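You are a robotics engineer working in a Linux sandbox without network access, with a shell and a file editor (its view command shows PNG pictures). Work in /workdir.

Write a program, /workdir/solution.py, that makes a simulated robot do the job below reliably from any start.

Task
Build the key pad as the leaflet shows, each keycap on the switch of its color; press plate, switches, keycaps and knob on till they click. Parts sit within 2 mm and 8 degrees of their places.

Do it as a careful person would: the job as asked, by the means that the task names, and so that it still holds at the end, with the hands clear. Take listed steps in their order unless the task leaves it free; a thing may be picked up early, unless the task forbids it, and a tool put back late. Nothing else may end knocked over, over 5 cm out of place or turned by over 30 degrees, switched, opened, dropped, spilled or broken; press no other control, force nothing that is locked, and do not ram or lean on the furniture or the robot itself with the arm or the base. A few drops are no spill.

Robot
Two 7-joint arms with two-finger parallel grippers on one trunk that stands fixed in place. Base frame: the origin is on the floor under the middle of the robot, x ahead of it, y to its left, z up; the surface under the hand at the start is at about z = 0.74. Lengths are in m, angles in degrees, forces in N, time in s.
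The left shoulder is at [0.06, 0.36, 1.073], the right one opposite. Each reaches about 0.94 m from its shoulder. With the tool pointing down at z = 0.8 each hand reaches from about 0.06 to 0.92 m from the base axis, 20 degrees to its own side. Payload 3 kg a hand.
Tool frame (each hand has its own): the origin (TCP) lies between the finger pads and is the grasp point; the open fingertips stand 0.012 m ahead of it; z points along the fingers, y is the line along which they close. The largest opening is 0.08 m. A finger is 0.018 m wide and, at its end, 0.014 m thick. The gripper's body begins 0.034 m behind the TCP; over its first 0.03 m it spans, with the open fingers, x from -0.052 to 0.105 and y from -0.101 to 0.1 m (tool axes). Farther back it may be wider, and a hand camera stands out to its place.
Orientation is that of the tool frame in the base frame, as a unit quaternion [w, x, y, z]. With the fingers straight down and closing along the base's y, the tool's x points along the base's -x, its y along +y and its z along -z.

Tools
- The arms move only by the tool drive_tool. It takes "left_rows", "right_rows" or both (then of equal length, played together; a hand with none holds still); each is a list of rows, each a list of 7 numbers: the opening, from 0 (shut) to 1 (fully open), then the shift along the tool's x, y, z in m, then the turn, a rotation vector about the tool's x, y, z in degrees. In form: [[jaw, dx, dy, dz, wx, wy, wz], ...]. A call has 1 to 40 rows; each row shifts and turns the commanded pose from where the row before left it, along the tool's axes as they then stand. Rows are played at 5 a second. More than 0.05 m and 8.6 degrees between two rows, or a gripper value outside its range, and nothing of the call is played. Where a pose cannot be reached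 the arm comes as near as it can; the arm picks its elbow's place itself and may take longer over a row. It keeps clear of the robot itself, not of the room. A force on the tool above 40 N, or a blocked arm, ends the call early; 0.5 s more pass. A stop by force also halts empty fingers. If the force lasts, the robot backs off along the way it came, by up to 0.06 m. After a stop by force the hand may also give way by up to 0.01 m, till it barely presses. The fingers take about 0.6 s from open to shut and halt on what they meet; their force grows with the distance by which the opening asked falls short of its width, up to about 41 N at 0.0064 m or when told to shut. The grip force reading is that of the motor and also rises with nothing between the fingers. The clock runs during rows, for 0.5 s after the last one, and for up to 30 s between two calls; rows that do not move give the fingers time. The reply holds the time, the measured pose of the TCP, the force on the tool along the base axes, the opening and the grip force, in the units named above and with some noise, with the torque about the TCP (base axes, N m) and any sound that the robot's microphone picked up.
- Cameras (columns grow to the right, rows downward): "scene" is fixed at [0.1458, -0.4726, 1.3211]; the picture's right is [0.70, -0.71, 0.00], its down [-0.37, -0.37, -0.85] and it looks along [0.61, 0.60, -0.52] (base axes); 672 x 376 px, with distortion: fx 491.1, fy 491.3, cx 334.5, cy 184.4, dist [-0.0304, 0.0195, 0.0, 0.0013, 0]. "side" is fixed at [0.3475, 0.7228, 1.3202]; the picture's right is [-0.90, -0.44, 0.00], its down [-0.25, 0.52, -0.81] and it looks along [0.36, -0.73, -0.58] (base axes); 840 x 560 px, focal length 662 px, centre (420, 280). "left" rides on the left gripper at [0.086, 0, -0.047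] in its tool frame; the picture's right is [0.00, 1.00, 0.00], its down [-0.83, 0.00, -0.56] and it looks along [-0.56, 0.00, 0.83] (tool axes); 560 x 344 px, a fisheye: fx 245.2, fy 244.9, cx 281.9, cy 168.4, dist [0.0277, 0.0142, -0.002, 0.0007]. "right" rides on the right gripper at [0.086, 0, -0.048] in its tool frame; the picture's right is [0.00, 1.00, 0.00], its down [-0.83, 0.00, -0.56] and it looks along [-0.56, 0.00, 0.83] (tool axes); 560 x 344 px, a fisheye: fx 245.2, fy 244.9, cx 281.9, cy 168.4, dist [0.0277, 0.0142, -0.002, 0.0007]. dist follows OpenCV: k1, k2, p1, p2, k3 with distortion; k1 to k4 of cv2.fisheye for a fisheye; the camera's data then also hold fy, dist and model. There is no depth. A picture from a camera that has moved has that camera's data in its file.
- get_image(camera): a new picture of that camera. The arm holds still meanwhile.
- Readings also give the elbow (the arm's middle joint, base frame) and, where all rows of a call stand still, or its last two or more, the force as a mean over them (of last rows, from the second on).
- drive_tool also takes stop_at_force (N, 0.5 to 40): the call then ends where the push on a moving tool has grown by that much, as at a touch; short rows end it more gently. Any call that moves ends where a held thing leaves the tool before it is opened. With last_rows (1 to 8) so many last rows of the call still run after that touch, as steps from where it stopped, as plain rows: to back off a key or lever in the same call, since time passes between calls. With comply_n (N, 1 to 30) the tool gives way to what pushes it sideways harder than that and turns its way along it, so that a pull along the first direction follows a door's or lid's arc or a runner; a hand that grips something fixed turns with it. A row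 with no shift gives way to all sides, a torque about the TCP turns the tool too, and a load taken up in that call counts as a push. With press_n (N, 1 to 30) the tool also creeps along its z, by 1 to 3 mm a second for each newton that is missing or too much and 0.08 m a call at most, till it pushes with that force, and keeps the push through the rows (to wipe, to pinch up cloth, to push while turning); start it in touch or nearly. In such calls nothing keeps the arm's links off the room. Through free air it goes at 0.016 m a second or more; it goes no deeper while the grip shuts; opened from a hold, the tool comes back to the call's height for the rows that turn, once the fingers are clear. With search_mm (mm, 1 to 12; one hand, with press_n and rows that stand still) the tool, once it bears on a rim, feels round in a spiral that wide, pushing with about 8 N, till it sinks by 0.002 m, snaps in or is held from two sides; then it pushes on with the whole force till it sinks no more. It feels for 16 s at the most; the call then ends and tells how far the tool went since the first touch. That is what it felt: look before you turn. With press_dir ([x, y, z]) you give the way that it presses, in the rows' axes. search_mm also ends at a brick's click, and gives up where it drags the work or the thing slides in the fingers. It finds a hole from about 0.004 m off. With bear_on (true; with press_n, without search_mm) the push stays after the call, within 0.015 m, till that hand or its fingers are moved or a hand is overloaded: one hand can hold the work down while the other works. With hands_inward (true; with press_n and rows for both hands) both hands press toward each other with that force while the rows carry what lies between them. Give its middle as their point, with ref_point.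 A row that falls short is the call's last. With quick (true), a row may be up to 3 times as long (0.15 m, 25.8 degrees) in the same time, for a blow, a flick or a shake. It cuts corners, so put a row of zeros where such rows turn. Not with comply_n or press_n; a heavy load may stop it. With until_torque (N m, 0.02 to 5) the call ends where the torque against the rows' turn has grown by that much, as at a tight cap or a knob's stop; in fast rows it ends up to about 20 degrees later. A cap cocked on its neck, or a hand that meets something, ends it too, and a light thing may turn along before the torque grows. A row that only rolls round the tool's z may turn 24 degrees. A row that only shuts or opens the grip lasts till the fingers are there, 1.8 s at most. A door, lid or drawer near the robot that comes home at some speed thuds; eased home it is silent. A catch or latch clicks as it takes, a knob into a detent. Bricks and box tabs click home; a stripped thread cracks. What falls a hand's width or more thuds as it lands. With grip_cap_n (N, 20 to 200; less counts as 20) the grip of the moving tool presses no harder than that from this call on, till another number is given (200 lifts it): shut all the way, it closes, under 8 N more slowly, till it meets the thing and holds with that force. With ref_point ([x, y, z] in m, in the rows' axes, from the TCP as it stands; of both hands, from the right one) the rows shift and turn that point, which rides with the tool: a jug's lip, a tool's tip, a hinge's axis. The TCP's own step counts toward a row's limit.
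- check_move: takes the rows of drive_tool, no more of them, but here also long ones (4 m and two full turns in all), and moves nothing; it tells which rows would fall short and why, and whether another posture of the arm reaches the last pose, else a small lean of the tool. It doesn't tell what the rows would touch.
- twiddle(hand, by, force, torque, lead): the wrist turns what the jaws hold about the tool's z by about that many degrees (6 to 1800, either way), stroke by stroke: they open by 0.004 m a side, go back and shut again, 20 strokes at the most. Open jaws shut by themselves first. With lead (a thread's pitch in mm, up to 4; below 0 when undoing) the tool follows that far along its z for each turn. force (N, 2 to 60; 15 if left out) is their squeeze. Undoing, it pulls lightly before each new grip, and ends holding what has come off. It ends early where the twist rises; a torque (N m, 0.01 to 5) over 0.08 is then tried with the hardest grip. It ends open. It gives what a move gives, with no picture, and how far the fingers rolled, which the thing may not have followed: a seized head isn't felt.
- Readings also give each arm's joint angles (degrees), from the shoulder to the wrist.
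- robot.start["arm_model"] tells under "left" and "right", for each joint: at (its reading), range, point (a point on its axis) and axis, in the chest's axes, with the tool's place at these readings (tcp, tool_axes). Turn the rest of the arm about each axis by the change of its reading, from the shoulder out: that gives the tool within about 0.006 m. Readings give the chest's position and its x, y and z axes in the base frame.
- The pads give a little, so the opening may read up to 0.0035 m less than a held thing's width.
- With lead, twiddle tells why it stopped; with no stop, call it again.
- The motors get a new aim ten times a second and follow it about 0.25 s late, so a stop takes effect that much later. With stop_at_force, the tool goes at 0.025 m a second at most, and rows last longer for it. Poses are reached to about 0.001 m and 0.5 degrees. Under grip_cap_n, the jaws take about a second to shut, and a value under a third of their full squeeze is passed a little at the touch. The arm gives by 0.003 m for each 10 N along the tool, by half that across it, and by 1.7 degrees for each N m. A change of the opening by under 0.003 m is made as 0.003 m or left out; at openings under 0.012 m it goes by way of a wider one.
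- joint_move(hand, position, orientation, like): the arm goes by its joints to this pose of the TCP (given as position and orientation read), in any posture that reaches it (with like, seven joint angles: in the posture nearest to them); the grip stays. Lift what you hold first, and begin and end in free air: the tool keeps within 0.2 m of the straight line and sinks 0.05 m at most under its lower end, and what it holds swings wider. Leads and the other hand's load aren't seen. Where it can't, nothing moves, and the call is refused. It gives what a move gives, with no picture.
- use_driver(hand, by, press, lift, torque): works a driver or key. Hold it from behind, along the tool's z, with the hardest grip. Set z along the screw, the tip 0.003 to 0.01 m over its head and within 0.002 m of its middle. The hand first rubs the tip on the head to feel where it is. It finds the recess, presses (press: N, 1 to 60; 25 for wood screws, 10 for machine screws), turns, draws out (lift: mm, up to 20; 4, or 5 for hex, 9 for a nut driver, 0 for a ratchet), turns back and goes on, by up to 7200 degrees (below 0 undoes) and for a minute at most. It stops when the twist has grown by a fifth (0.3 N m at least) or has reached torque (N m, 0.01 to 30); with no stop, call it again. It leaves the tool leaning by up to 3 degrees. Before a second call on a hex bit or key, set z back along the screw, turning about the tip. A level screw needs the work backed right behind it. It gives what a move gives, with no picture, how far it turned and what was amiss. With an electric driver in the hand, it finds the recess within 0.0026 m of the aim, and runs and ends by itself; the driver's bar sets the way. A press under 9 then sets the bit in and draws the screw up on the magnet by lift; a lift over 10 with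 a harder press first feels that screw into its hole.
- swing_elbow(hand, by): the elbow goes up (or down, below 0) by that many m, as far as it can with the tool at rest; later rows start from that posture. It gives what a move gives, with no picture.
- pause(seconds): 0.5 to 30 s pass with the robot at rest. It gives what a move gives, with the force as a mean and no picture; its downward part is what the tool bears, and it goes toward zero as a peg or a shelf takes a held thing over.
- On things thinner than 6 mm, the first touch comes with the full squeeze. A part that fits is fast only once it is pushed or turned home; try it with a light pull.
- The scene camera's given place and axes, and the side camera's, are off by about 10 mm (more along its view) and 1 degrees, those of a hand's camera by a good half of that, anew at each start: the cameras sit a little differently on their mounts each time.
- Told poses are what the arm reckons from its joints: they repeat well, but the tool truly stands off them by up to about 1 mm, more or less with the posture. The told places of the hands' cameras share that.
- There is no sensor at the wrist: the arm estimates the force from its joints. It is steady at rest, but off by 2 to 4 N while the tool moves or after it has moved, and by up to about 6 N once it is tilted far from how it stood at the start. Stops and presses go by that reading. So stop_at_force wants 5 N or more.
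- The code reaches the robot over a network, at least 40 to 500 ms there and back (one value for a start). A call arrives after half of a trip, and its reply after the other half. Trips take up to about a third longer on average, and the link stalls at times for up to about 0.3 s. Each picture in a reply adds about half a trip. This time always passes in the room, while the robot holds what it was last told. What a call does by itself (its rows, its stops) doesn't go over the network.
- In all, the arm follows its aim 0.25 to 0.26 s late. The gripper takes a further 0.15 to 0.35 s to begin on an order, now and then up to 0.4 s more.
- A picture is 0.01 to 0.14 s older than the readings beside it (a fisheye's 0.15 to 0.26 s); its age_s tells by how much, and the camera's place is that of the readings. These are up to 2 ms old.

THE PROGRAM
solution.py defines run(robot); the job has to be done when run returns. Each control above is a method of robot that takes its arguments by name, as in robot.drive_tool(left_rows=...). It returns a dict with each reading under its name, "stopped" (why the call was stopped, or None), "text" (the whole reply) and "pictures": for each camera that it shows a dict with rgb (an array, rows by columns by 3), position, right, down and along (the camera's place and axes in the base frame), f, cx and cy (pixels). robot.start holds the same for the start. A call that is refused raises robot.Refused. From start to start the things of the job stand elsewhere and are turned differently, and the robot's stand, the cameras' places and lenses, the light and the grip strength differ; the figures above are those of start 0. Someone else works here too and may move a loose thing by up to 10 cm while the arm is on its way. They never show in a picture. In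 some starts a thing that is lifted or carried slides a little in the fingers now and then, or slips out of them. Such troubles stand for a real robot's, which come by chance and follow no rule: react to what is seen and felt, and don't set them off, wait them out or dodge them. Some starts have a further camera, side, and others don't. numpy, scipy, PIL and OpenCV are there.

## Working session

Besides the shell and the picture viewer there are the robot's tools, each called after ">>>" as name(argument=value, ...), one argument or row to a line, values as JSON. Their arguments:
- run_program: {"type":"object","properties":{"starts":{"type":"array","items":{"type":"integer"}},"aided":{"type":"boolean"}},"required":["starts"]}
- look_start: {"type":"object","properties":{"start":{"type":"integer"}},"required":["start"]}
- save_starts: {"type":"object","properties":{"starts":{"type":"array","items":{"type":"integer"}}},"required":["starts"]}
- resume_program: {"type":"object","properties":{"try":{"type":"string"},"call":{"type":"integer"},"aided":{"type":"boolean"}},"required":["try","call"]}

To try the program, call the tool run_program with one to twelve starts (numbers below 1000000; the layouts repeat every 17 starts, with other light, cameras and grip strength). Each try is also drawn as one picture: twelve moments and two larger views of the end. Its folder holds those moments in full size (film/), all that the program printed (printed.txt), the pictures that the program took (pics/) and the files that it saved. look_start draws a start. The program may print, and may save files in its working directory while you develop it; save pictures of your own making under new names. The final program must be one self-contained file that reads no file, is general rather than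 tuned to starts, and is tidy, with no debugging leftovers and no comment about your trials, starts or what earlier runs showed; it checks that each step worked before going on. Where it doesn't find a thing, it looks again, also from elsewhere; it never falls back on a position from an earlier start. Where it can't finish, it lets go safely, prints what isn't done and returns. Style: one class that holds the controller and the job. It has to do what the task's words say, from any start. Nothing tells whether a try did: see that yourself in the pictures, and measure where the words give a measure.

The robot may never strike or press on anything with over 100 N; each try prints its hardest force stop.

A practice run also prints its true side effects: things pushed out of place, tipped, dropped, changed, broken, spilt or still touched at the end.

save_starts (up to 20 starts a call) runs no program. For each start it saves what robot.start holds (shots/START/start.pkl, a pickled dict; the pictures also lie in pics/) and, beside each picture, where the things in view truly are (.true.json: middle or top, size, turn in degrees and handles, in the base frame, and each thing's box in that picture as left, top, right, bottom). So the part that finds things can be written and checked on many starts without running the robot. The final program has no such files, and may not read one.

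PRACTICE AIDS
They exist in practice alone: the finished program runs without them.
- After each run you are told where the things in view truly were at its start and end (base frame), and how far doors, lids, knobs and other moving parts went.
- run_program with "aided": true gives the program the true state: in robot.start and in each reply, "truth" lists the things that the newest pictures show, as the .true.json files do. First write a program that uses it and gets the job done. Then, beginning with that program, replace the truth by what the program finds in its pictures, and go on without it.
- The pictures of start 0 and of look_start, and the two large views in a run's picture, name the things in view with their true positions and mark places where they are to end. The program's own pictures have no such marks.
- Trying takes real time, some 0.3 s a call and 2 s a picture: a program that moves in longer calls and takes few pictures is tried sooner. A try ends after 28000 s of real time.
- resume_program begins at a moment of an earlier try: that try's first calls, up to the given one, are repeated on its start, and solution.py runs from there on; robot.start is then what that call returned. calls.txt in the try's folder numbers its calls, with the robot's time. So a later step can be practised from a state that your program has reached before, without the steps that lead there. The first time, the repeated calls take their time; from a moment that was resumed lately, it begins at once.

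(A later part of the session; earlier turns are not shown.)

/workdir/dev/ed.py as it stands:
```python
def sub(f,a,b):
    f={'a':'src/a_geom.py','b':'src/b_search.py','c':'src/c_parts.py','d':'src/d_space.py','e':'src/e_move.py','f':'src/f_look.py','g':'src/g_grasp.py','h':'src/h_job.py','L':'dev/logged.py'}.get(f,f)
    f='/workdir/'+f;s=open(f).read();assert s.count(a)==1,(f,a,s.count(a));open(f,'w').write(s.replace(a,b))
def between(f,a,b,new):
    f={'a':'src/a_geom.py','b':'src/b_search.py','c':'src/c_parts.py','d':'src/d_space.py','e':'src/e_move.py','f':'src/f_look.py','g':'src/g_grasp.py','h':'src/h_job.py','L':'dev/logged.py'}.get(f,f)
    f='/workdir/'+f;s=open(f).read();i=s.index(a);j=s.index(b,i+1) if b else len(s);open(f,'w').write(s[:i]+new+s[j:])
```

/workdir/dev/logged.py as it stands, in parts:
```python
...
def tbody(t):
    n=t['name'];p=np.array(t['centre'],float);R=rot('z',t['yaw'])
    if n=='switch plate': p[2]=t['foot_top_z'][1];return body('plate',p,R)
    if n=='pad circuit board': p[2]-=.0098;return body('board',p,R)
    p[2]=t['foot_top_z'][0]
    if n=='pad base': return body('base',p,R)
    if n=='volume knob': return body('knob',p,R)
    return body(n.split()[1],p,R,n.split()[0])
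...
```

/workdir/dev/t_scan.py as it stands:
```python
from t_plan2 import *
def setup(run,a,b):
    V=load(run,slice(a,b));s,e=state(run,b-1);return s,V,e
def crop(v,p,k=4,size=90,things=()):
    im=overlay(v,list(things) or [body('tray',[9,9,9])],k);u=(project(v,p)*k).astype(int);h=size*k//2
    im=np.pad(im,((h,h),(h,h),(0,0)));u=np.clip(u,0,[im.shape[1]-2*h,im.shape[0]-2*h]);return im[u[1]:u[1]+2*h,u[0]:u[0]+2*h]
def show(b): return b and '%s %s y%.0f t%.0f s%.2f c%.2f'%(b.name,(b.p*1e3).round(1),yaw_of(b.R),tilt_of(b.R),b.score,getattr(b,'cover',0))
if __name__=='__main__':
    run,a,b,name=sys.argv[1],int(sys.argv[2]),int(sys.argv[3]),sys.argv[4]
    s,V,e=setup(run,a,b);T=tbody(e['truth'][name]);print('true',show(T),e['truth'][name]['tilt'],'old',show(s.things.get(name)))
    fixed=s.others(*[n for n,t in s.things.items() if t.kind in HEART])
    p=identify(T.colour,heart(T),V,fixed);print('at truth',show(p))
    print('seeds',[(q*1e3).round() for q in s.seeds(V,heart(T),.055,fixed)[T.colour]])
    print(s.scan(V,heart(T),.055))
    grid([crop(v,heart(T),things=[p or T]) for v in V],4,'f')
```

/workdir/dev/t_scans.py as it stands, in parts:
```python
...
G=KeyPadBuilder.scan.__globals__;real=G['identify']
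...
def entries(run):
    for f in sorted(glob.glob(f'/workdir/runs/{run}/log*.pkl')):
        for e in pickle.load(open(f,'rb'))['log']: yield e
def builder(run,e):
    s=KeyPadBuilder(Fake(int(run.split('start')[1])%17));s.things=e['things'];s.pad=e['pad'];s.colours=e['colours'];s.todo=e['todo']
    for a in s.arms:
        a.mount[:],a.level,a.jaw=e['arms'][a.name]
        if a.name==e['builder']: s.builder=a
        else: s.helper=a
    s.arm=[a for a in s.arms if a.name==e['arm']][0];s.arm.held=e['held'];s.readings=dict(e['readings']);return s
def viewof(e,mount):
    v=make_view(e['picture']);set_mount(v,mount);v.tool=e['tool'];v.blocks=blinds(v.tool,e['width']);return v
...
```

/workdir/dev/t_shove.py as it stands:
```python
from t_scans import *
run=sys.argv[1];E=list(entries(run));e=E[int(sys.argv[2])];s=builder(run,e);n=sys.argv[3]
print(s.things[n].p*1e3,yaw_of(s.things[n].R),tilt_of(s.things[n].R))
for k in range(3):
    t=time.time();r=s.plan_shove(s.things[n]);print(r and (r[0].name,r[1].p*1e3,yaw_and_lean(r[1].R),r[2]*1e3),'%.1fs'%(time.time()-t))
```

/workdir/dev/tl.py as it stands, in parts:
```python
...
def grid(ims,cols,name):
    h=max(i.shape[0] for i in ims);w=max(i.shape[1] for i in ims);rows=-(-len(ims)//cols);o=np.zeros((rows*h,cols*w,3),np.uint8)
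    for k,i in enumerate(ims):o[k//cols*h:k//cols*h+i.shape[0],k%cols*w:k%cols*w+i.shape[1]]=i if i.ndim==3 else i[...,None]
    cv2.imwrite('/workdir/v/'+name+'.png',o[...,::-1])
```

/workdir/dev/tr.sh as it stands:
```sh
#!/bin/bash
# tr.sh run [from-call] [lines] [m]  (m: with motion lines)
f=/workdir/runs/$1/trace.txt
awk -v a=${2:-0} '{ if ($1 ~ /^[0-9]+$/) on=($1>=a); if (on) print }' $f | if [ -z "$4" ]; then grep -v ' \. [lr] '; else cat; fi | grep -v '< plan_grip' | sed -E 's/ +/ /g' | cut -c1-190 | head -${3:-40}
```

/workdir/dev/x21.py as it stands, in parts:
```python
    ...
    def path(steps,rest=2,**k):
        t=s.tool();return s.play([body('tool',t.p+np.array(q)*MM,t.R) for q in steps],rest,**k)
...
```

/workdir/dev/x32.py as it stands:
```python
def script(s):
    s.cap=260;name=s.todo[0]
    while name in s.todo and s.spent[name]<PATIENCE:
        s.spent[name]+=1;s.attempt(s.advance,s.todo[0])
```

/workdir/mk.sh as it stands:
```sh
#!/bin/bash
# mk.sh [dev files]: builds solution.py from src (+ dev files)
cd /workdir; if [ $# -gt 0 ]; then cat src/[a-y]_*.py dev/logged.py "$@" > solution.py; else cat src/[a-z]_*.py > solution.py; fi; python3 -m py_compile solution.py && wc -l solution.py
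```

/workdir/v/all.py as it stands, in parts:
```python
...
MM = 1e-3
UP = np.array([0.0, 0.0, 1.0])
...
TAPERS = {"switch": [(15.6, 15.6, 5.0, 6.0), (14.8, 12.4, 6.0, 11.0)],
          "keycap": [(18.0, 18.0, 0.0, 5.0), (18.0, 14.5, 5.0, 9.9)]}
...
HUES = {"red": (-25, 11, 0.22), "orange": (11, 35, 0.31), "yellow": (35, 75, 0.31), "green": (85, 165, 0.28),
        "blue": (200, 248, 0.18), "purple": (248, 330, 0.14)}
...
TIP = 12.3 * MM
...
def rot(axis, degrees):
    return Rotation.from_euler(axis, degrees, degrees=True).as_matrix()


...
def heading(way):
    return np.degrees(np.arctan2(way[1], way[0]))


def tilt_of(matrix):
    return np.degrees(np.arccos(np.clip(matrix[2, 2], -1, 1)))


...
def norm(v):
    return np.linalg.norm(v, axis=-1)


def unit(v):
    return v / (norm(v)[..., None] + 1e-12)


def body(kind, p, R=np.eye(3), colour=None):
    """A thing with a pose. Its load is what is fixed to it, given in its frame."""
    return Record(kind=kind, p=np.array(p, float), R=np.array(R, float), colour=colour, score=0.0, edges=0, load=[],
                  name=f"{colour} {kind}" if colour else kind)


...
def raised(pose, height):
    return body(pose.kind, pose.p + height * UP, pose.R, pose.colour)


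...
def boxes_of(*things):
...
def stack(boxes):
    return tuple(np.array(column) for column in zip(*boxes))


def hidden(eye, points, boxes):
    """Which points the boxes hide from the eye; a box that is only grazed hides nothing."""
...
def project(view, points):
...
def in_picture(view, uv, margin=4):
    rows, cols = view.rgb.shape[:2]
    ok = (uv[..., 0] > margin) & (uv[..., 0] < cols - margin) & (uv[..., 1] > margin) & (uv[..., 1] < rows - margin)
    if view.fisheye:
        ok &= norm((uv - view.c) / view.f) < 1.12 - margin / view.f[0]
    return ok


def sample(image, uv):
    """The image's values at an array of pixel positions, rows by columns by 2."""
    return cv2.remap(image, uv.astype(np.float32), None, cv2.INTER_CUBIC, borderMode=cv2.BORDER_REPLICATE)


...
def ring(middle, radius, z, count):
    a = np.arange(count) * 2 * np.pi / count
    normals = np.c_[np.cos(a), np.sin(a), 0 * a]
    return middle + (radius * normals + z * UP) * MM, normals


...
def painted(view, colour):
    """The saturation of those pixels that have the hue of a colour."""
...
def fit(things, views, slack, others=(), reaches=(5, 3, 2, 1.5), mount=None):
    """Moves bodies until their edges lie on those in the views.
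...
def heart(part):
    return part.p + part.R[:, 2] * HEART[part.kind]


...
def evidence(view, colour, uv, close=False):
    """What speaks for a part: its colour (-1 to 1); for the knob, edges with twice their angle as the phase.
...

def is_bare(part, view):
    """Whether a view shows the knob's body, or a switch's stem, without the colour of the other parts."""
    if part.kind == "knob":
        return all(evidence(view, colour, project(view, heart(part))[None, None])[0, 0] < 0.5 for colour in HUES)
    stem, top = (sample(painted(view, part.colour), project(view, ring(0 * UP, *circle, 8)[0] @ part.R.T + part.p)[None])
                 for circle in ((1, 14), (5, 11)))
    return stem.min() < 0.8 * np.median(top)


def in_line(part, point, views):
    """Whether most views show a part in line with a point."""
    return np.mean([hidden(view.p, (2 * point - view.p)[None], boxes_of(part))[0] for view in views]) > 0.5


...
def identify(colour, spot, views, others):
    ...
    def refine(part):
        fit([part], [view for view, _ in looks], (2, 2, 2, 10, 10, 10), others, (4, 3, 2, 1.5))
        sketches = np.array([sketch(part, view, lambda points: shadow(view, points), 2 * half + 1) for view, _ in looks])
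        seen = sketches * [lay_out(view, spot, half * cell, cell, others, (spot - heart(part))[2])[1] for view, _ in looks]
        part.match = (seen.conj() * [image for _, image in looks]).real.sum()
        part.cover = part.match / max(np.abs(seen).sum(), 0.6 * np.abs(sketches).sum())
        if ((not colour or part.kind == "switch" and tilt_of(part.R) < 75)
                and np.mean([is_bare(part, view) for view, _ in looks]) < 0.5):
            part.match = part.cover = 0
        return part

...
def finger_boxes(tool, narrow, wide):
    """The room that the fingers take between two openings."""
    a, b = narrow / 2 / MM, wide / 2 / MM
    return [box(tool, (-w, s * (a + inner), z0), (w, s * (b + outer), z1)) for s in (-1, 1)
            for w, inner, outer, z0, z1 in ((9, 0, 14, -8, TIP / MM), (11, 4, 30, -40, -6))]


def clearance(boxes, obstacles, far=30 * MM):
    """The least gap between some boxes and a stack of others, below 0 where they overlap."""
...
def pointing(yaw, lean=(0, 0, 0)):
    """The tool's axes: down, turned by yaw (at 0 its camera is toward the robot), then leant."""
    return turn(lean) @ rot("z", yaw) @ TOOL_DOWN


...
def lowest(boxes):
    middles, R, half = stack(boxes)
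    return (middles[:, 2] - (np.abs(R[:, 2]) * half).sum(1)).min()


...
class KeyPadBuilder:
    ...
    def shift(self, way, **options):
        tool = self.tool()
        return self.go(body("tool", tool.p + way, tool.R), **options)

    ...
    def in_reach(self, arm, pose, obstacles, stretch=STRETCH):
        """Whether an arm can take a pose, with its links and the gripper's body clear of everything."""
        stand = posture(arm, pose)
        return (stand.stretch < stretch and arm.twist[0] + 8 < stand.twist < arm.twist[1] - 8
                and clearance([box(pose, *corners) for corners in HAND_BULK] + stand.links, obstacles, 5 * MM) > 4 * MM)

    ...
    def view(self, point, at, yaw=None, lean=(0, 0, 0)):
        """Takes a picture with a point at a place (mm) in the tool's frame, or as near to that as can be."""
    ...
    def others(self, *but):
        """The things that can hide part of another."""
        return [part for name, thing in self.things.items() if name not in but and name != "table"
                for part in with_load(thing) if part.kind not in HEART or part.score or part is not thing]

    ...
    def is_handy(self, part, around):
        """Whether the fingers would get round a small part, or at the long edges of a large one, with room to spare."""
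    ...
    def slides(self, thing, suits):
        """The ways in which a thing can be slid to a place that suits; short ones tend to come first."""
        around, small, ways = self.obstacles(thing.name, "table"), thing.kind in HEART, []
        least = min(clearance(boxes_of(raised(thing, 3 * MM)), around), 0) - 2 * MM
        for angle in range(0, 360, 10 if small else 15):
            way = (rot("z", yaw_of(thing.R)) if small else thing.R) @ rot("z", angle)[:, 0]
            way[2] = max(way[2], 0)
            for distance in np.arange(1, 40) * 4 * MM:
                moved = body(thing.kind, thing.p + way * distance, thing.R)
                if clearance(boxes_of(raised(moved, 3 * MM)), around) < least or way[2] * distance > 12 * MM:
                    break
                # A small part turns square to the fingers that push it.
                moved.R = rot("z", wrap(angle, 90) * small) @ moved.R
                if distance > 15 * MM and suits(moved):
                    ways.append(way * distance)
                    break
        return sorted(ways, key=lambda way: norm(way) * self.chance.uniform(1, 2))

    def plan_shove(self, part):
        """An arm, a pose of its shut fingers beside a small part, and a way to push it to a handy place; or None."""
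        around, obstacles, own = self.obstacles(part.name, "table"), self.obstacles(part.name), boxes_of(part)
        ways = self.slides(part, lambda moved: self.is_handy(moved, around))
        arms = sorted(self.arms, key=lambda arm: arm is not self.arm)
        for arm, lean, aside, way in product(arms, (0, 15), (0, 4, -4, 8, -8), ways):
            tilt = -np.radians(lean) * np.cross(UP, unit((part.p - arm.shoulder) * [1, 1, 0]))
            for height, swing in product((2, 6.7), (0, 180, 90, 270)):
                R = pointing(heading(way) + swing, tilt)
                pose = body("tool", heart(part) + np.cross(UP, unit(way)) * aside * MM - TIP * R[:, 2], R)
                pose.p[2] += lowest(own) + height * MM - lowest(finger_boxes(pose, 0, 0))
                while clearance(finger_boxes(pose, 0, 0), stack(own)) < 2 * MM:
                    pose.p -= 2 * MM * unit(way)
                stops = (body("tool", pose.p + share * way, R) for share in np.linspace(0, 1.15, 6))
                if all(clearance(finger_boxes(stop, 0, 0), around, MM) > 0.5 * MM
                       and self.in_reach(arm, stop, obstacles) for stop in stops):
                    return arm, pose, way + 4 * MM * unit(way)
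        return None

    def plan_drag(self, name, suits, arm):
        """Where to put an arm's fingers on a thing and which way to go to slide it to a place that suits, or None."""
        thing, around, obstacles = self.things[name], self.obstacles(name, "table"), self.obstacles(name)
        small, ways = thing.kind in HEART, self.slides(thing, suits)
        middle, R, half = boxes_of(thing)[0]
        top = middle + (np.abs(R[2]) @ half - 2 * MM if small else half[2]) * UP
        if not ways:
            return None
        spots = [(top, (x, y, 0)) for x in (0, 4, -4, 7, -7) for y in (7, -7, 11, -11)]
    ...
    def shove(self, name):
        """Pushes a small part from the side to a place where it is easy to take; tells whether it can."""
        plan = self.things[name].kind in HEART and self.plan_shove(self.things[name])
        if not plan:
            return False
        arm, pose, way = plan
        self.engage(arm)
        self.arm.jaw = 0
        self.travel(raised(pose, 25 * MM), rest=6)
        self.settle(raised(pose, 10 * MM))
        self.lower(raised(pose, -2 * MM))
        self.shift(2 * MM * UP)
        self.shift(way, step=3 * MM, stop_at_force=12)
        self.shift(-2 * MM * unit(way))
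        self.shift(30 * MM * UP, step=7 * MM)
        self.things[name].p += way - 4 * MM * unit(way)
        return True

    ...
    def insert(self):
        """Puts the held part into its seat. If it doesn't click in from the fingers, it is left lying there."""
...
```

>>> resume_program(
  try="041_start6",
  call=580,
  aided=true,
)

```text
start 6: the program ran to its end; ended at 2052 s after 262 calls; force stops 2, the hardest at 41 N; side effects: none; picture: runs/047_start6/film.png
truly, at the start (base frame, m): pad base middle [0.71, -0.095, 0.754], turned -74.0 degrees; pad circuit board middle [0.661, -0.295, 0.768], turned 135.0 degrees; switch plate middle [0.757, -0.317, 0.757], turned 97.0 degrees; red switch middle [0.665, 0.157, 0.752], turned 84.0 degrees; yellow switch middle [0.802, 0.131, 0.752], turned 150.0 degrees; blue switch middle [0.826, 0.012, 0.749], turned -63.0 degrees; green switch middle [0.688, 0.024, 0.752], turned 85.0 degrees; orange switch middle [0.74, 0.056, 0.752], turned -145.0 degrees; purple switch middle [0.8, 0.17, 0.752], turned -104.0 degrees; red keycap middle [0.629, 0.146, 0.749], turned -79.0 degrees; yellow keycap middle [0.629, 0.023, 0.749], turned -56.0 degrees; blue keycap middle [0.624, 0.077, 0.749], turned 148.0 degrees; green keycap middle [0.759, 0.167, 0.749], turned -66.0 degrees; orange keycap middle [0.686, 0.125, 0.749], turned 90.0 degrees; purple keycap middle [0.749, 0.115, 0.749], turned -89.0 degrees; volume knob middle [0.71, 0.163, 0.752], turned 90.0 degrees
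truly, at the end (base frame, m): pad base middle [0.716, -0.096, 0.754], turned -74.0 degrees; pad circuit board middle [0.716, -0.096, 0.77], turned -74.0 degrees; switch plate middle [0.716, -0.096, 0.763], turned -74.0 degrees; red switch middle [0.72, -0.055, 0.768], turned 106.0 degrees; yellow switch middle [0.727, -0.08, 0.768], turned -164.0 degrees; blue switch middle [0.734, -0.105, 0.768], turned -164.0 degrees; green switch middle [0.691, -0.063, 0.768], turned 105.0 degrees; orange switch middle [0.698, -0.088, 0.768], turned -74.0 degrees; purple switch middle [0.705, -0.113, 0.768], turned 16.0 degrees; red keycap middle [0.72, -0.055, 0.776], turned -74.0 degrees; yellow keycap middle [0.635, -0.129, 0.745], turned -14.0 degrees; blue keycap middle [0.685, 0.05, 0.749], turned 118.0 degrees; green keycap middle [0.759, 0.166, 0.749], turned -66.0 degrees; orange keycap middle [0.687, 0.124, 0.749], turned 90.0 degrees; purple keycap middle [0.75, 0.114, 0.749], turned -89.0 degrees; volume knob middle [0.711, 0.162, 0.752], turned 90.0 degrees
44 fingers have not taken hold of the yellow keycap.
223 yellow keycap doesn't go in.
Traceback (most recent call last):
  File "solution.py", line 1912, in run
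    try: script(s)
         ~~~~~~^^^
  File "solution.py", line 1918, in script
    s.spent[name]+=1;s.attempt(s.advance,s.todo[0])
                     ~~~~~~~~~^^^^^^^^^^^^^^^^^^^^^
  File "solution.py", line 1861, in attempt
    if s.same>3 or s.robot.n>s.cap: raise KeyError('repeats')
                                    ^^^^^^^^^^^^^^^^^^^^^^^^^
KeyError: 'repeats'
calls 262 todo ['yellow keycap', 'blue keycap']
```

```bash
cd /workdir; dev/tr.sh 047_start6 0 200 | grep -v "track\|blue keycap \[" | cut -c1-170 | head -120
```

```text
 2 2 1266 > take [yellow keycap]
 2 2 1266 > inspect [yellow keycap, -30.69]
 6 4 1271 < scan 
 <yellow keycap [628.21 23.09 743.94] y33.7 t0.0 s0.95> true [ 0.79 -0.09 0.06] t0
 6 4 1271 < inspect (6.0s)
 6 4 1271 > make_room [yellow keycap]
 6 4 1271 > shove [yellow keycap]
 6 4 1271 < plan_shove None (2.7s)
 6 4 1271 < shove False (2.7s)
 6 4 1271 > drag [yellow keycap, f, left]
 6 4 1271 < plan_drag yellow keycap [<tool [634.7 29.11 766.78] y-30.2 t170.0 s0.00>, [15.97 1.03 0. ]] (0.4s)
 8 4 1289 * swing_elbow left [ -9. 46. 40. 105. -35. 36. -162.] -> [ 12. 38. 18. 106. -7. 30. -179.] [-0.3 -0.5 -0.3]
 14 4 1304 < drag True (0.5s)
 14 4 1304 > take [yellow keycap]
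 16 4 1313 > inspect [yellow keycap, -74.3]
 21 6 1321 < scan 
 <yellow keycap [632.32 23.32 742.96] y32.4 t0.0 s1.00> true [-0.32 0.68 1.04] t0
 21 6 1321 < inspect (6.8s)
 21 6 1321 < is_seated yellow keycap False (0.0s)
 21 6 1321 > shove [yellow keycap]
 21 6 1321 < plan_shove None (8.1s)
 21 6 1321 < shove False (8.1s)
 21 6 1321 > take [yellow keycap]
 23 6 1346 > inspect [yellow keycap, 50.44]
 28 8 1354 < scan 
 <yellow keycap [630.31 24.02 743.87] y31.4 t0.0 s0.92> true [ 1.69 -0.02 0.13] t0
 28 8 1354 < inspect (5.7s)
 28 8 1354 > take [yellow keycap]
 28 8 1354 > inspect [yellow keycap, -30.5]
 33 10 1371 < scan 
 <yellow keycap [630.68 23.5 744.14] y32.3 t0.0 s0.87> true [ 1.32 0.5 -0.14] t0
 33 10 1371 < inspect (6.4s)
 33 10 1371 > pick [yellow keycap, <grip left sq0 c44.5 o25.7 [636.08 30. 761.24] y50 l26>, [<>, <>]]
 43 11 1398 ! pick RuntimeError('the fingers have not taken hold of the yellow keycap')
 43 11 1398 ! take RuntimeError('the fingers have not taken hold of the yellow keycap')
 43 11 1398 > recover []
 44 11 1400 > take [yellow keycap]
 44 11 1400 > inspect [yellow keycap, 50.1]
 48 13 1405 < scan 
 <yellow keycap [626.99 20.12 744. ] y33.1 t0.0 s0.88> true [ 1.01 -0.12 -0. ] t0
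 48 13 1405 < inspect (5.8s)
 48 13 1405 > take [yellow keycap]
 48 13 1405 > inspect [yellow keycap, -30.94]
 53 15 1422 < scan 
 <yellow keycap [627.38 19.86 744.17] y33.2 t0.0 s0.92> true [ 0.62 0.14 -0.17] t0
 53 15 1422 < inspect (7.1s)
 53 15 1422 > make_room [yellow keycap]
 53 15 1422 > shove [yellow keycap]
 53 15 1422 < plan_shove None (7.3s)
 53 15 1422 < shove False (7.3s)
 53 15 1422 > drag [yellow keycap, f, left]
 53 15 1422 < plan_drag yellow keycap [<tool [633.9 25.85 767.01] y-30.5 t170.0 s0.00>, [19.47 4.57 0. ]] (2.2s)
 55 15 1447 * swing_elbow left [ -14. 50. 47. 103. -43. 39. -158.] -> [ 14. 38. 16. 106. -4. 31. -182.] [0. 0. 0.1]
 61 15 1462 < drag True (2.3s)
 61 15 1462 > take [yellow keycap]
 63 15 1470 > inspect [yellow keycap, 105.2]
 65 15 1476 * swing_elbow right [ 23. 58. 20. 68. -20. 58. -61.] -> [ 31. 56. 8. 68. -7. 56. -66.] [-0.2 0.3 -0.2]
 69 17 1481 < scan 
 <yellow keycap [629.58 19.94 743.02] y33.5 t0.0 s0.80> true [-0.58 1.06 0.98] t0
 69 17 1481 > inspect [yellow keycap, 105.2]
 74 19 1495 < scan 
 <yellow keycap [629.33 19.77 742.86] y32.5 t0.0 s0.82> true [-0.33 1.23 1.14] t0
 74 19 1495 < inspect (7.6s)
 74 19 1495 < inspect (14.4s)
 74 19 1495 < is_seated yellow keycap False (0.0s)
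 74 19 1495 > take [yellow keycap]
 75 19 1511 > inspect [yellow keycap, -30.86]
 79 21 1518 < scan 
 <yellow keycap [627.84 20.55 743.96] y32.8 t0.0 s0.97> true [1.16 0.45 0.04] t0
 79 21 1518 < inspect (6.5s)
 79 21 1518 > make_room [yellow keycap]
 79 21 1518 > shove [yellow keycap]
 79 21 1518 < plan_shove None (6.5s)
 79 21 1518 < shove False (6.5s)
 79 21 1518 > drag [yellow keycap, f, left]
 79 21 1518 < plan_drag yellow keycap [<tool [634.35 26.55 766.79] y-30.4 t170.0 s0.00>, [14.5 19.12 0. ]] (2.1s)
 81 21 1542 * swing_elbow left [ -11. 48. 43. 104. -38. 37. -161.] -> [ 22. 37. 8. 106. 6. 30. -189.] [ 0. -0.8 0. ]
 87 21 1557 < drag True (2.1s)
 87 21 1557 > take [yellow keycap]
 89 21 1566 > inspect [yellow keycap, 32.82]
 93 23 1573 < scan 
 <yellow keycap [630.3 19.93 742.95] y41.4 t0.0 s0.84> true [-0.3 0.07 1.05] t0
 93 23 1573 > inspect [yellow keycap, 32.82]
 97 25 1584 < scan 
 <yellow keycap [630.59 20.14 742.83] y41.8 t0.0 s0.85> true [-0.59 -0.14 1.17] t0
 97 25 1584 < inspect (6.6s)
 97 25 1584 < inspect (13.7s)
 97 25 1584 < is_seated yellow keycap False (0.0s)
 97 25 1584 > take [yellow keycap]
 98 25 1599 > inspect [yellow keycap, -30.78]
 102 27 1606 < scan 
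 <yellow keycap [628.91 20.23 743.88] y41.1 t0.0 s0.95> true [ 1.09 -0.23 0.12] t0
 102 27 1606 < inspect (6.5s)
 102 27 1606 > make_room [yellow keycap]
 102 27 1606 > shove [yellow keycap]
 102 27 1606 < plan_shove None (7.7s)
 102 27 1606 < shove False (7.7s)
 102 27 1606 > drag [yellow keycap, f, left]
 102 27 1606 < plan_drag yellow keycap [<tool [635.42 26.23 766.72] y-30.4 t170.0 s0.00>, [15.7 3.08 0. ]] (1.9s)
 104 27 1631 * swing_elbow left [ -3. 44. 34. 104. -28. 34. -166.] -> [ 11. 39. 20. 106. -9. 31. -178.] [-0.4 -0.4 -0.4]
 110 27 1646 < drag True (2.0s)
 110 27 1646 > take [yellow keycap]
 112 27 1655 > inspect [yellow keycap, 96.09]
 116 29 1662 < scan 
 <yellow keycap [631.6 19.21 742.54] y40.5 t0.0 s0.91> true [-0.6 0.79 1.46] t0
 116 29 1662 < inspect (7.6s)
 116 29 1662 < is_seated yellow keycap False (0.0s)
 116 29 1662 > take [yellow keycap]
 117 29 1678 > inspect [yellow keycap, -30.8]
 121 31 1685 < scan 
 <yellow keycap [630.23 19.92 743.86] y39.8 t0.0 s0.88> true [0.77 0.08 0.14] t0
 121 31 1685 < inspect (7.1s)
 121 31 1685 > make_room [yellow keycap]
 121 31 1685 > shove [yellow keycap]
 121 31 1685 < plan_shove None (7.8s)
 121 31 1685 < shove False (7.8s)
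 121 31 1685 > drag [yellow keycap, f, left]
 121 31 1685 < plan_drag yellow keycap [<tool [636.73 25.93 766.7 ] y-30.4 t170.0 s0.00>, [16. -0.05 0. ]] (2.0s)
 123 31 1711 * swing_elbow left [ -13. 50. 45. 103. -42. 39. -158.] -> [ 9. 39. 21. 105. -11. 32. -177.] [-0.2 0.1 0. ]
 129 31 1726 < drag True (2.0s)
```

View /workdir/runs/047_start6/film.png

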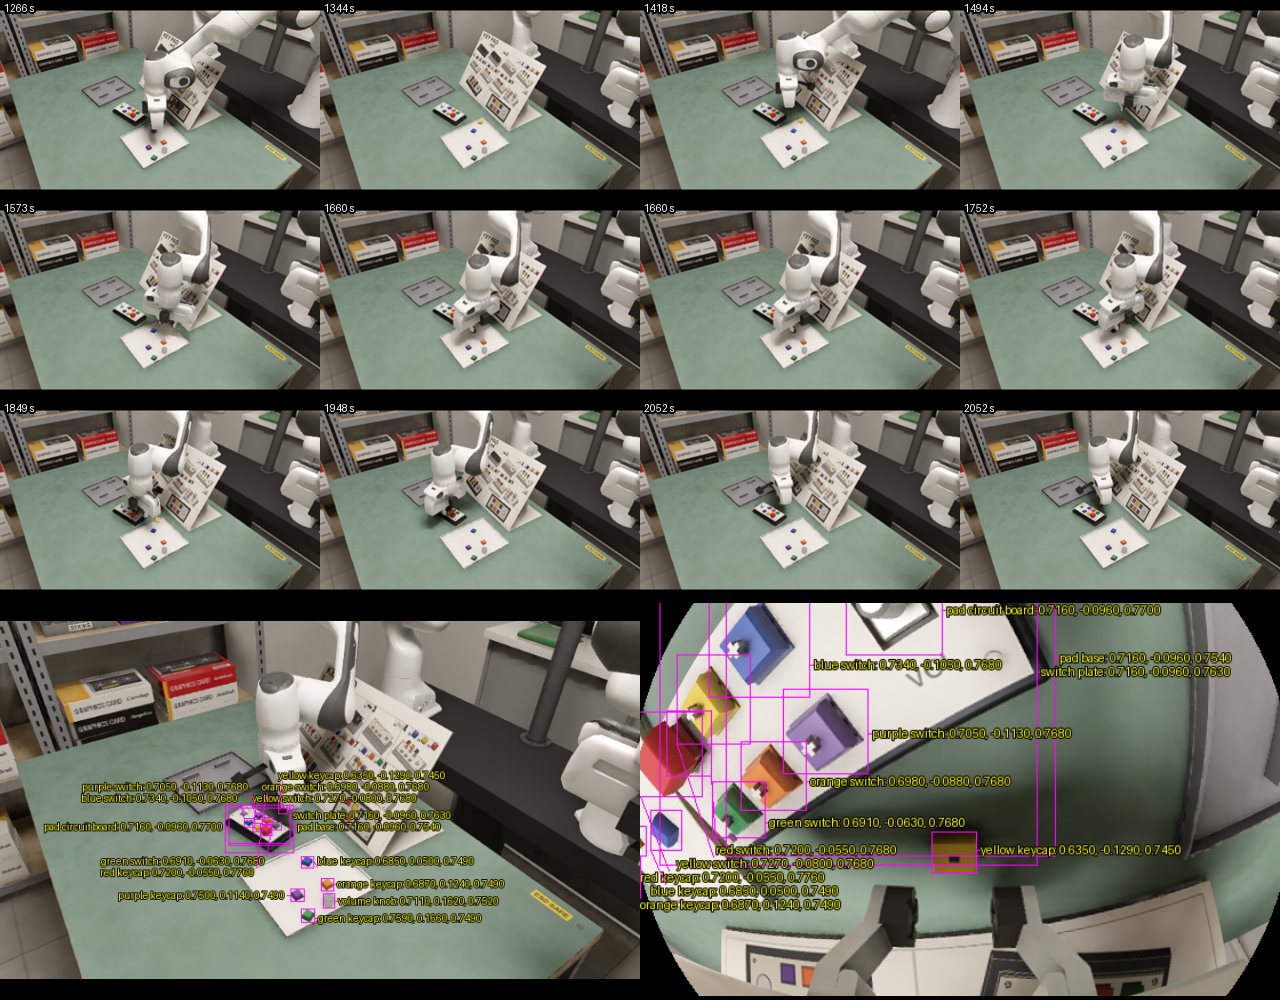

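```bash
cd /workdir; dev/tr.sh 047_start6 129 300 | grep -v "track\|blue keycap \[\|inspect\|< scan" | cut -c1-170 | head -70
```

```text
 129 31 1726 < drag True (2.0s)
 129 31 1726 > take [yellow keycap]
 <yellow keycap [621.38 25.18 742.51] y23.6 t0.0 s0.92> true [-0.38 0.82 1.49] t0
 <yellow keycap [621.25 25.11 743.26] y24.2 t0.0 s0.85> true [-0.25 0.89 0.74] t0
 140 35 1757 < is_seated yellow keycap False (0.0s)
 140 35 1757 > take [yellow keycap]
 <yellow keycap [619.95 25.83 743.9 ] y23.6 t0.0 s0.92> true [1.05 0.17 0.1 ] t0
 145 37 1780 > make_room [yellow keycap]
 145 37 1780 > shove [yellow keycap]
 145 37 1780 < plan_shove None (7.6s)
 145 37 1780 < shove False (7.6s)
 145 37 1780 > drag [yellow keycap, f, left]
 145 37 1780 < plan_drag yellow keycap [<tool [631.08 33.72 766.74] y-30.4 t170.0 s0.00>, [ 2.67 23.85 0. ]] (2.2s)
 147 37 1806 * swing_elbow left [ -14. 49. 46. 105. -43. 38. -158.] -> [ 8. 38. 22. 107. -11. 31. -177.] [0.5 0.1 0.4]
 153 37 1822 < drag True (2.3s)
 153 37 1822 > take [yellow keycap]
 <yellow keycap [636.81 12.73 755.75] y-131.8 t158.4 s0.93> true [ -0.81 -1.73 -12.75] t155
 <yellow keycap [636.53 12.82 755.71] y143.1 t154.9 s0.89> true [ -0.53 -1.82 -12.71] t155
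 163 41 1851 < is_seated yellow keycap False (0.0s)
 163 41 1851 > pick [yellow keycap, <grip right sq0 c85.7 o31.0 [636.5 11.46 765.6 ] y137 l8>, [<>, <>]]
 165 41 1864 * swing_elbow right [ 12. 46. 23. 92. -12. 48. -100.] -> [ 19. 44. 15. 92. -4. 47. -105.] [-0.5 -0.1 -0.1]
 172 42 1877 < pick None <yellow keycap [ 0.81 -0. 10.15] y180.0 t25.9 s0.00> (0.1s)
 172 42 1877 > set_down []
 172 42 1877 < plan_drop <tool [ 648.25 -171.77 760.82] y92.5 t150.0 s0.00> (3.1s)
 177 42 1897 > take [yellow keycap]
 <yellow keycap [ 652.7 -159.5 741.75] y-1.0 t0.0 s0.54> true [-0.7 1.5 -1.75] t180 (4.5s)
 181 44 1902 < is_seated yellow keycap False (0.0s)
 181 44 1902 > pick [yellow keycap, <grip right sq1 c0.3 o26.0 [ 652.7 -159.5 756.15] y89 l0>, [<>, <>]]
 191 45 1928 < pick None <yellow keycap [-0.2 0. 14.4] y-90.0 t180.0 s0.00> (0.1s)
 191 45 1928 > insert []
 191 45 1928 > line_up []
 193 46 1930 < check_hold [<yellow keycap [-0.73 -0.29 14.57] y-91.7 t177.1 s0.00>, 0.7838] <yellow keycap [-0.2 0. 14.4] y-90.0 t180.0 s0.00> true [-1.38 -0.32 14.9 ] t1
 193 46 1930 < line_up <tool [727.89 -80.75 784.76] y-74.4 t179.8 s0.00> (0.3s)
 193 46 1930 > feel_in [<tool [727.89 -80.75 784.76] y-74.4 t179.8 s0.00>, 0.007, 0.0026]
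 205 46 1960 < feel_in False (0.1s)
 205 46 1960 > push [<tool [727.89 -80.75 784.76] y-74.4 t179.8 s0.00>]
 222 46 1980 < push False (0.1s)
 222 46 1980 ! insert RuntimeError("the yellow keycap doesn't go in")
 222 46 1980 > recover []
 223 46 1982 > insert []
 223 46 1982 > line_up []
 225 47 1984 < check_hold [<yellow keycap [ 1.07 0.3 12.89] y-89.9 t173.0 s0.00>, 0.7] <yellow keycap [-0.2 0. 14.4] y-90.0 t180.0 s0.00> true [-1.29 -0.14 14. ] t174 (0.
 225 47 1984 < line_up <tool [727.8 -80.89 784.77] y-74.4 t179.7 s0.00> (0.2s)
 225 47 1984 > feel_in [<tool [727.8 -80.89 784.77] y-74.4 t179.7 s0.00>, 0.007, 0.0026]
 238 47 2016 < feel_in False (0.1s)
 238 47 2016 > push [<tool [727.8 -80.89 784.77] y-74.4 t179.7 s0.00>]
 254 47 2035 < push False (0.1s)
 254 47 2035 ! insert RuntimeError("the yellow keycap doesn't go in")
 254 47 2035 > recover []
 255 47 2037 > set_down []
 255 47 2037 < plan_drop <tool [ 636.19 -130.05 753.83] y-14.2 t180.0 s0.00> (0.8s)
 257 47 2041 * swing_elbow right [ 0. 37. 22. 110. -22. 37. -130.] -> [ 12. 35. 10. 111. -10. 35. -137.] [-0.8 -0.3 -0.2]
```

```bash
cd /workdir/dev; cat t_dbg.py | head -30; cat t_crop.py | head; python3 t_dbg.py "047_start6:42:44:yellow keycap" | tail -20
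```

```text
"""t_dbg.py run a b name: all candidates of the name's colour in a scan round its true place"""
from t_scans import *
from t_scan import show,crop
ims=[]
for arg in sys.argv[1:]:
    run,a,b,name=arg.split(':');a,b=int(a),int(b);run=run if '_' in run else '037_start'+run
    E=[e for i,e in zip(range(b),entries(run)) if i>=a];e=E[-1];s=builder(run,e);m=pickle.load(open(f'/workdir/runs/{run}/log00.pkl','rb'))['mounts']
    V=[viewof(x,m[x['arm']]) for x in E];T=e['truth'][name];c=np.array(T['centre'])-[0,0,.001];col=tbody(T).colour;print(arg,c*1e3,T['tilt'],'old',show(s.things.get(name)));got=[]
    def spy(k,spot,views,others):
        p=real(k,spot,views,others)
        if k==col: print('    seed',((spot-c)*1e3).round(),show(p),p and ((heart(p)-c)*1e3).round());got.append(p)
        return p
    G['identify']=spy;print('  ',s.scan(V,c,.055))
    near=min([p for p in got if p] or [body('knob',c)],key=lambda p:norm(heart(p)-c))
    ims+=[cv2.resize(crop(v,c,k=3,size=80,things=[near]),(240,240)) for v in V[:3]]+[np.zeros((240,240,3),np.uint8)]*(3-len(V))
grid(ims,6,'f')
"""t_crop.py run:k:n:x,y,z|name ... : crops of the n views before picture k"""
from t_scans import *
from t_scan import crop
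ims=[]
for a in sys.argv[1:]:
    run,k,n,w=a.split(':');k,n=int(k),int(n);run=run if '_' in run else '037_start'+run
    E=[e for i,e in zip(range(k),entries(run)) if i>=k-n][:2]
    p=np.array(E[-1]['truth'][w]['centre']) if w[0].isalpha() else np.array(eval(w))*MM
    for e in E:
        v=viewof(e,e['mount']);ims.append(cv2.resize(crop(v,p,k=3,size=80),(200,200)))
047_start6:42:44:yellow keycap [ 652. -158.  744.] 180 old yellow keycap [ 648.5 -165.9  752.5] y-87 t124 s0.00 c0.00
    seed [-4. -4.  6.] yellow keycap [ 652.5 -159.5  741.8] y-1 t1 s0.54 c0.94 [ 1. -1.  3.]
    seed [ 8. 10. 21.] yellow keycap [ 658.6 -147.9  756. ] y-107 t33 s0.47 c0.37 [ 7.  7. 16.]
    seed [-8.  3. 21.] yellow keycap [ 645.2 -156.8  752.6] y-11 t33 s0.46 c0.38 [-4.  2. 13.]
    seed [10. 16. 29.] yellow keycap [ 664.6 -140.3  768.3] y-113 t42 s0.41 c0.22 [12. 14. 28.]
    seed [-13.   4.  29.] yellow keycap [ 638.9 -153.4  763.9] y-15 t42 s0.47 c0.26 [-10.   5.  24.]
    seed [14. 21. 39.] yellow switch [ 665.7 -136.   770.5] y-105 t34 s0.43 c0.31 [13. 18. 33.]
    seed [-18.   7.  39.] yellow switch [ 640.9 -155.5  783.7] y-30 t101 s0.49 c0.34 [-19.   5.  38.]
   ['yellow keycap']
```

```bash
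cd /workdir/dev; cat > t_id.py <<'EOF'
"""t_id.py run:a:b:name : all tried candidates inside identify, at the true place"""
from t_scans import *
from t_scan import show,crop
ims=[]
for arg in sys.argv[1:]:
    run,a,b,name=arg.split(':');a,b=int(a),int(b)
    E=[e for i,e in zip(range(b),entries(run)) if i>=a];e=E[-1];s=builder(run,e)
    V=[viewof(x,x['mount']) for x in E];T=e['truth'][name];c=np.array(T['centre'])+[0,0,.001];col=tbody(T).colour;print(arg,c*1e3,T['tilt'],T['yaw'])
    f=G['fit'];got=[]
    def spy(things,*a,**k): f(things,*a,**k);got.append(things[0])
    G['fit']=spy;p=real(col,c,V,s.others(name));G['fit']=f
    for q in got: print('   ',show(q),'m%.0f'%q.match,((heart(q)-c)*1e3).round(1),'*' if q is p else '')
    for q in (None,p): ims+=[cv2.resize(crop(v,c,k=5,size=60,things=[q] if q else []),(300,300)) for v in V[:2]]
grid(ims,4,'f')
EOF
python3 t_id.py "047_start6:42:44:yellow keycap"
```

```text
047_start6:42:44:yellow keycap [ 652. -158.  746.] 180 -91.0
    yellow switch [ 652.  -158.8  735.4] y-2 t4 s0.40 c1.00 m981 [ 0.3 -0.3 -2.6] 
    yellow switch [ 651.2 -159.1  761. ] y-124 t176 s0.21 c0.96 m166 [-0.4 -0.6  7. ] 
    yellow keycap [ 652.5 -159.5  741.8] y-1 t1 s0.54 c0.97 m2085 [ 0.7 -1.5  0.8] *
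    yellow keycap [ 652.6 -159.3  748.2] y179 t176 s0.62 c0.97 m2063 [ 1.  -1.2 -2.8] 
    yellow keycap [ 652.3 -160.6  741.6] y89 t21 s0.60 c0.94 m1956 [ 0.3 -0.8  0.2] 
    yellow keycap [ 651.1 -162.8  740.6] y100 t55 s0.60 c0.88 m1810 [-0.1 -0.8 -2.5] 
    yellow keycap [ 648.6 -161.7  744.9] y-168 t101 s0.39 c0.85 m1642 [ 0.8 -1.  -2. ] 
    yellow keycap [ 652.9 -157.   747. ] y89 t135 s0.58 c0.91 m1911 [ 0.7 -2.5 -2.6] 
```

View /workdir/v/f.png

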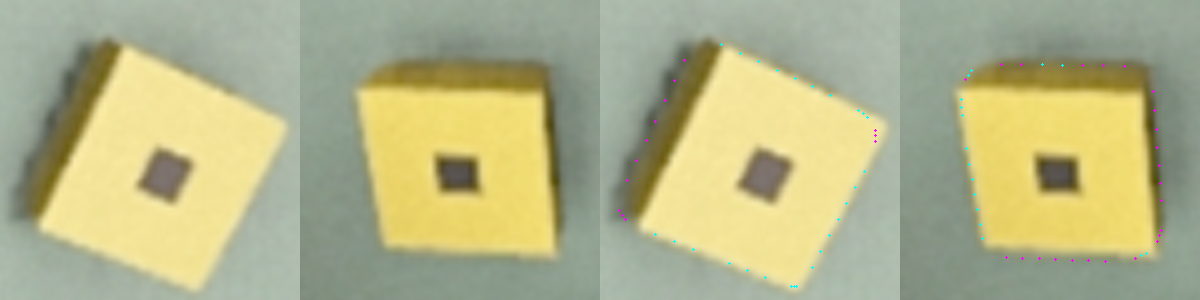

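```bash
cd /workdir/dev; cat > t_sock.py <<'EOF'
from t_scans import *
import os
res={0:[],180:[]};bad=[]
from t_scan import crop
for run in sys.argv[1:]:
    for k,e in enumerate(entries(run)):
        if e['tag']!='inspect' : continue
        v=None
        for n,T in e['truth'].items():
            if 'keycap' not in n or n not in e['things'] or T['tilt'] not in (0,1,179,180): continue
            c=np.array(T['centre'])
            if norm(c-e['tool'].p)>.11 or c[2]>.755: continue
            v=v or viewof(e,e['mount']);up=T['tilt']<90
            part=body('keycap',c-[0,0,.005],rot('z',T['yaw']),n.split()[0])
            if not in_picture(v,project(v,c),25) or hidden(v.p,ring(c,9,5,6)[0],v.blocks).any(): continue
            fit([part],[v],(1.5,1.5,1,0,0,3),(),(4,3,2))
            if part.score<.4: continue
            pts=np.array([ring(0*UP,r,9.9,12)[0] for r in (0.7,2,3.2,5.8)])
            q=sample(painted(v,part.colour),project(v,pts@part.R.T+part.p))
            r=q[:3].min()/max(np.percentile(q[3],25),.05);res[180*(not up)].append(r)
            if up and r<.6 or not up and r>.3: bad.append(cv2.resize(crop(v,c,k=3,size=60),(150,150)));print(run,k,n,T['tilt'],'%.2f'%r,q[3].round(2).min())
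for t,r in res.items(): print(t,len(r),np.percentile(r,[0,1,5,25,50,75,95,100]) if r else '')
if bad: grid(bad[:24],8,'f')
EOF
python3 t_sock.py 047_start6 037_start{0,3,5,9,10,12,14} 041_start{4,6,7} 2>&1 | tail -40
```

```text
0 1007 [0.904 0.948 0.967 0.99  1.001 1.033 1.156 1.633]
180 9 [-0.141 -0.14  -0.136 -0.127 -0.048 -0.019  0.073  0.131]
```

```bash
cd /workdir; cat > v/e1.py <<'EOF'
import sys; sys.path.insert(0,'/workdir/dev')
from ed import *
between('g','    def plan_shove(self, part):','    def plan_drag(','''    def plan_shove(self, part):
        """An arm, a pose of its shut fingers beside a small part, and a way to push it to a handy place; or None."""
        around, obstacles, own = self.obstacles(part.name, "table"), self.obstacles(part.name), boxes_of(part)
        ways = self.slides(part, lambda moved: self.is_handy(moved, around))
        arms = sorted(self.arms, key=lambda arm: arm is not self.arm)
        leans = [0 * UP] + [np.radians(lean) * axis for lean in (11, 20) for axis in ring(0 * UP, 1, 0, 8)[1]]

        def gap(pose, way, boxes):
            return clearance(finger_boxes(body("tool", pose.p + way, pose.R), 0, 0), boxes, 3 * MM)

        for lean, arm, way, swing in product(leans, arms, ways, (0, 180, 90, 270)):
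            R, ahead = pointing(heading(way) + swing, lean), unit(way)
            if not self.in_reach(arm, body("tool", heart(part) - 15 * MM * ahead - TIP * R[:, 2], R), obstacles):
                continue
            for aside, height in product((0, 4, -4, 8, -8), (2, 6.5)):
                pose = body("tool", heart(part) + (np.cross(UP, ahead) * aside - 14 * ahead) * MM - TIP * R[:, 2], R)
                pose.p[2] += lowest(own) + height * MM - lowest(finger_boxes(pose, 0, 0))
                while gap(pose, 0, stack(own)) < 2 * MM:
                    pose.p -= 2 * MM * ahead
                if gap(pose, 10 * MM * ahead, stack(own)) < -2.5 * MM and all(
                        gap(pose, step, around) > 0.5 * MM and self.in_reach(arm, body("tool", pose.p + step, R), obstacles)
                        for step in np.outer(np.linspace(0, 1.15, 6), way)):
                    return arm, pose, way
        return None

''')
sub('g','''        self.shift(way, step=3 * MM, stop_at_force=12)
        self.shift(-2 * MM * unit(way))
        self.shift(30 * MM * UP, step=7 * MM)
        self.things[name].p += way - 4 * MM * unit(way)
''','''        self.shift(way + 5 * MM * unit(way), step=3 * MM, stop_at_force=12)
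        self.shift(-3 * MM * unit(way))
        self.shift(30 * MM * UP, step=7 * MM)
        self.things[name].p += way
''')
between('c','def is_bare(part, view):','def in_line(','''def looks_right(part, view):
    """Whether a view shows no colour on the knob, on a switch's stem and in a keycap's socket, but on a keycap's top."""
    def colours(radius, z):
        return sample(painted(view, part.colour), project(view, ring(0 * UP, radius, z, 12)[0] @ part.R.T + part.p)[None])

    if part.kind == "knob":
        return all(evidence(view, colour, project(view, heart(part))[None, None])[0, 0] < 0.5 for colour in HUES)
    if part.kind == "switch":
        return tilt_of(part.R) > 75 or colours(1, 14).min() < 0.8 * np.median(colours(5, 11))
    facing = unit(view.p - heart(part)) @ part.R[:, 2]
    *middle, rim = (colours(radius, TAPERS["keycap"][-1][3] * (facing > 0)) for radius in (0.7, 2, 3.2, 5.8))
    return abs(facing) < 0.5 or (np.min(middle) < 0.5 * np.percentile(rim, 25)) == (facing < 0)


''')
sub('c','''        if ((not colour or part.kind == "switch" and tilt_of(part.R) < 75)
                and np.mean([is_bare(part, view) for view, _ in looks]) < 0.5):
''','''        if np.mean([looks_right(part, view) for view, _ in looks]) < 0.5:
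''')
EOF
python3 v/e1.py; cd dev; python3 t_id.py "047_start6:42:44:yellow keycap" "047_start6:37:39:yellow keycap"; python3 t_shove.py 047_start6 3 "yellow keycap";  python3 t_shove.py 047_start6 35 "yellow keycap"
```

```text
047_start6:42:44:yellow keycap [ 652. -158.  746.] 180 -91.0
    yellow switch [ 652.  -158.8  735.4] y-2 t4 s0.40 c1.00 m981 [ 0.3 -0.3 -2.6] 
    yellow switch [ 651.2 -159.1  761. ] y-124 t176 s0.21 c0.96 m166 [-0.4 -0.6  7. ] 
    yellow keycap [ 652.5 -159.5  741.8] y-1 t1 s0.54 c0.00 m0 [ 0.7 -1.5  0.8] 
    yellow keycap [ 652.6 -159.3  748.2] y179 t176 s0.62 c0.97 m2063 [ 1.  -1.2 -2.8] *
    yellow keycap [ 652.3 -160.6  741.6] y89 t21 s0.60 c0.00 m0 [ 0.3 -0.8  0.2] 
    yellow keycap [ 651.1 -162.8  740.6] y100 t55 s0.60 c0.88 m1810 [-0.1 -0.8 -2.5] 
    yellow keycap [ 648.6 -161.7  744.9] y-168 t101 s0.39 c0.85 m1642 [ 0.8 -1.  -2. ] 
    yellow keycap [ 652.9 -157.   747. ] y89 t135 s0.58 c0.91 m1911 [ 0.7 -2.5 -2.6] 
047_start6:37:39:yellow keycap [636.  11. 754.] 155 143.0
    yellow switch [638.6  11.4 744.3] y2 t9 s0.30 c0.98 m1132 [ 1.5  0.2 -1.8] 
    yellow switch [637.2  10.8 761.1] y-166 t176 s0.28 c0.99 m270 [ 0.8  0.2 -0.9] 
    yellow keycap [637.7  11.1 749.2] y54 t12 s0.65 c0.00 m0 [0.7 0.4 0.1] 
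    yellow keycap [636.8  12.7 755.7] y-132 t158 s0.94 c0.96 m2237 [ 0.8 -0.1 -2.9] *
[628.011  22.778 744.26 ] 33.923469130289675 2.091309789151873e-06
('left', array([627.618,  51.048, 765.976]), (np.float64(-176.07653086971035), array([ 0.136,  0.136, -0.   ])), array([  3.558, -51.878,   0.   ])) 2.0s
('left', array([622.933,  48.296, 766.009]), (np.float64(-166.07653086971033), array([ 0.136,  0.136, -0.   ])), array([ 10.588, -42.707,   0.   ])) 2.0s
('left', array([622.933,  48.296, 766.009]), (np.float64(-166.07653086971033), array([ 0.136,  0.136, -0.   ])), array([ 10.588, -42.707,   0.   ])) 2.0s
[621.252  25.111 743.263] 24.168257614560126 1.2074182697257333e-06
('left', array([620.877,  51.378, 764.981]), (np.float64(-175.8317423854399), array([ 0.136,  0.136, -0.   ])), array([  4.07 , -55.852,   0.   ])) 2.0s
('left', array([620.877,  51.378, 764.981]), (np.float64(-175.8317423854399), array([ 0.136,  0.136, -0.   ])), array([  4.07 , -55.852,   0.   ])) 2.1s
('left', array([620.877,  51.378, 764.981]), (np.float64(-175.8317423854399), array([ 0.136,  0.136, -0.   ])), array([  4.07 , -55.852,   0.   ])) 2.0s
```

```bash
cd /workdir; cat > v/e1.py <<'EOF'
import sys; sys.path.insert(0,'/workdir/dev')
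from ed import *
sub('g','''        least = min(clearance(boxes_of(raised(thing, 3 * MM)), around), 0) - 2 * MM
''','''        lift = (1 if small else 3) * MM
        least = min(clearance(boxes_of(raised(thing, lift)), around), 0) - 0.7 * lift
''')
sub('g','if clearance(boxes_of(raised(moved, 3 * MM)), around) < least or','if clearance(boxes_of(raised(moved, lift)), around) < least or')
EOF
python3 v/e1.py; cd dev;  python3 t_shove.py 047_start6 3 "yellow keycap";  python3 t_shove.py 047_start6 35 "yellow keycap"
```

```text
[628.011  22.778 744.26 ] 33.923469130289675 2.091309789151873e-06
('right', array([605.727,  19.476, 765.976]), (np.float64(-176.07653086971038), array([ 0.136,  0.136, -0.   ])), array([15.963,  1.095,  0.   ])) 0.3s
('right', array([605.727,  19.476, 765.976]), (np.float64(-176.07653086971038), array([ 0.136,  0.136, -0.   ])), array([15.963,  1.095,  0.   ])) 0.3s
('right', array([605.727,  19.476, 765.976]), (np.float64(-176.07653086971038), array([ 0.136,  0.136, -0.   ])), array([15.963,  1.095,  0.   ])) 0.3s
[621.252  25.111 743.263] 24.168257614560126 1.2074182697257333e-06
('right', array([598.975,  21.707, 764.981]), (np.float64(-175.8317423854399), array([ 0.136,  0.136, -0.   ])), array([23.937,  1.744,  0.   ])) 0.2s
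('right', array([598.975,  21.707, 764.981]), (np.float64(-175.8317423854399), array([ 0.136,  0.136, -0.   ])), array([23.937,  1.744,  0.   ])) 0.2s
('right', array([601.581,  18.067, 765.011]), (np.float64(-165.83174238543987), array([ 0.136,  0.136, -0.   ])), array([23.27 ,  5.874,  0.   ])) 0.2s
```

```bash
cd /workdir; python3 dev/mkres.py 041_start6 c580 dev/x32.py
```

```text
1929 solution.py
call 580 t 1265.5 inspect
```

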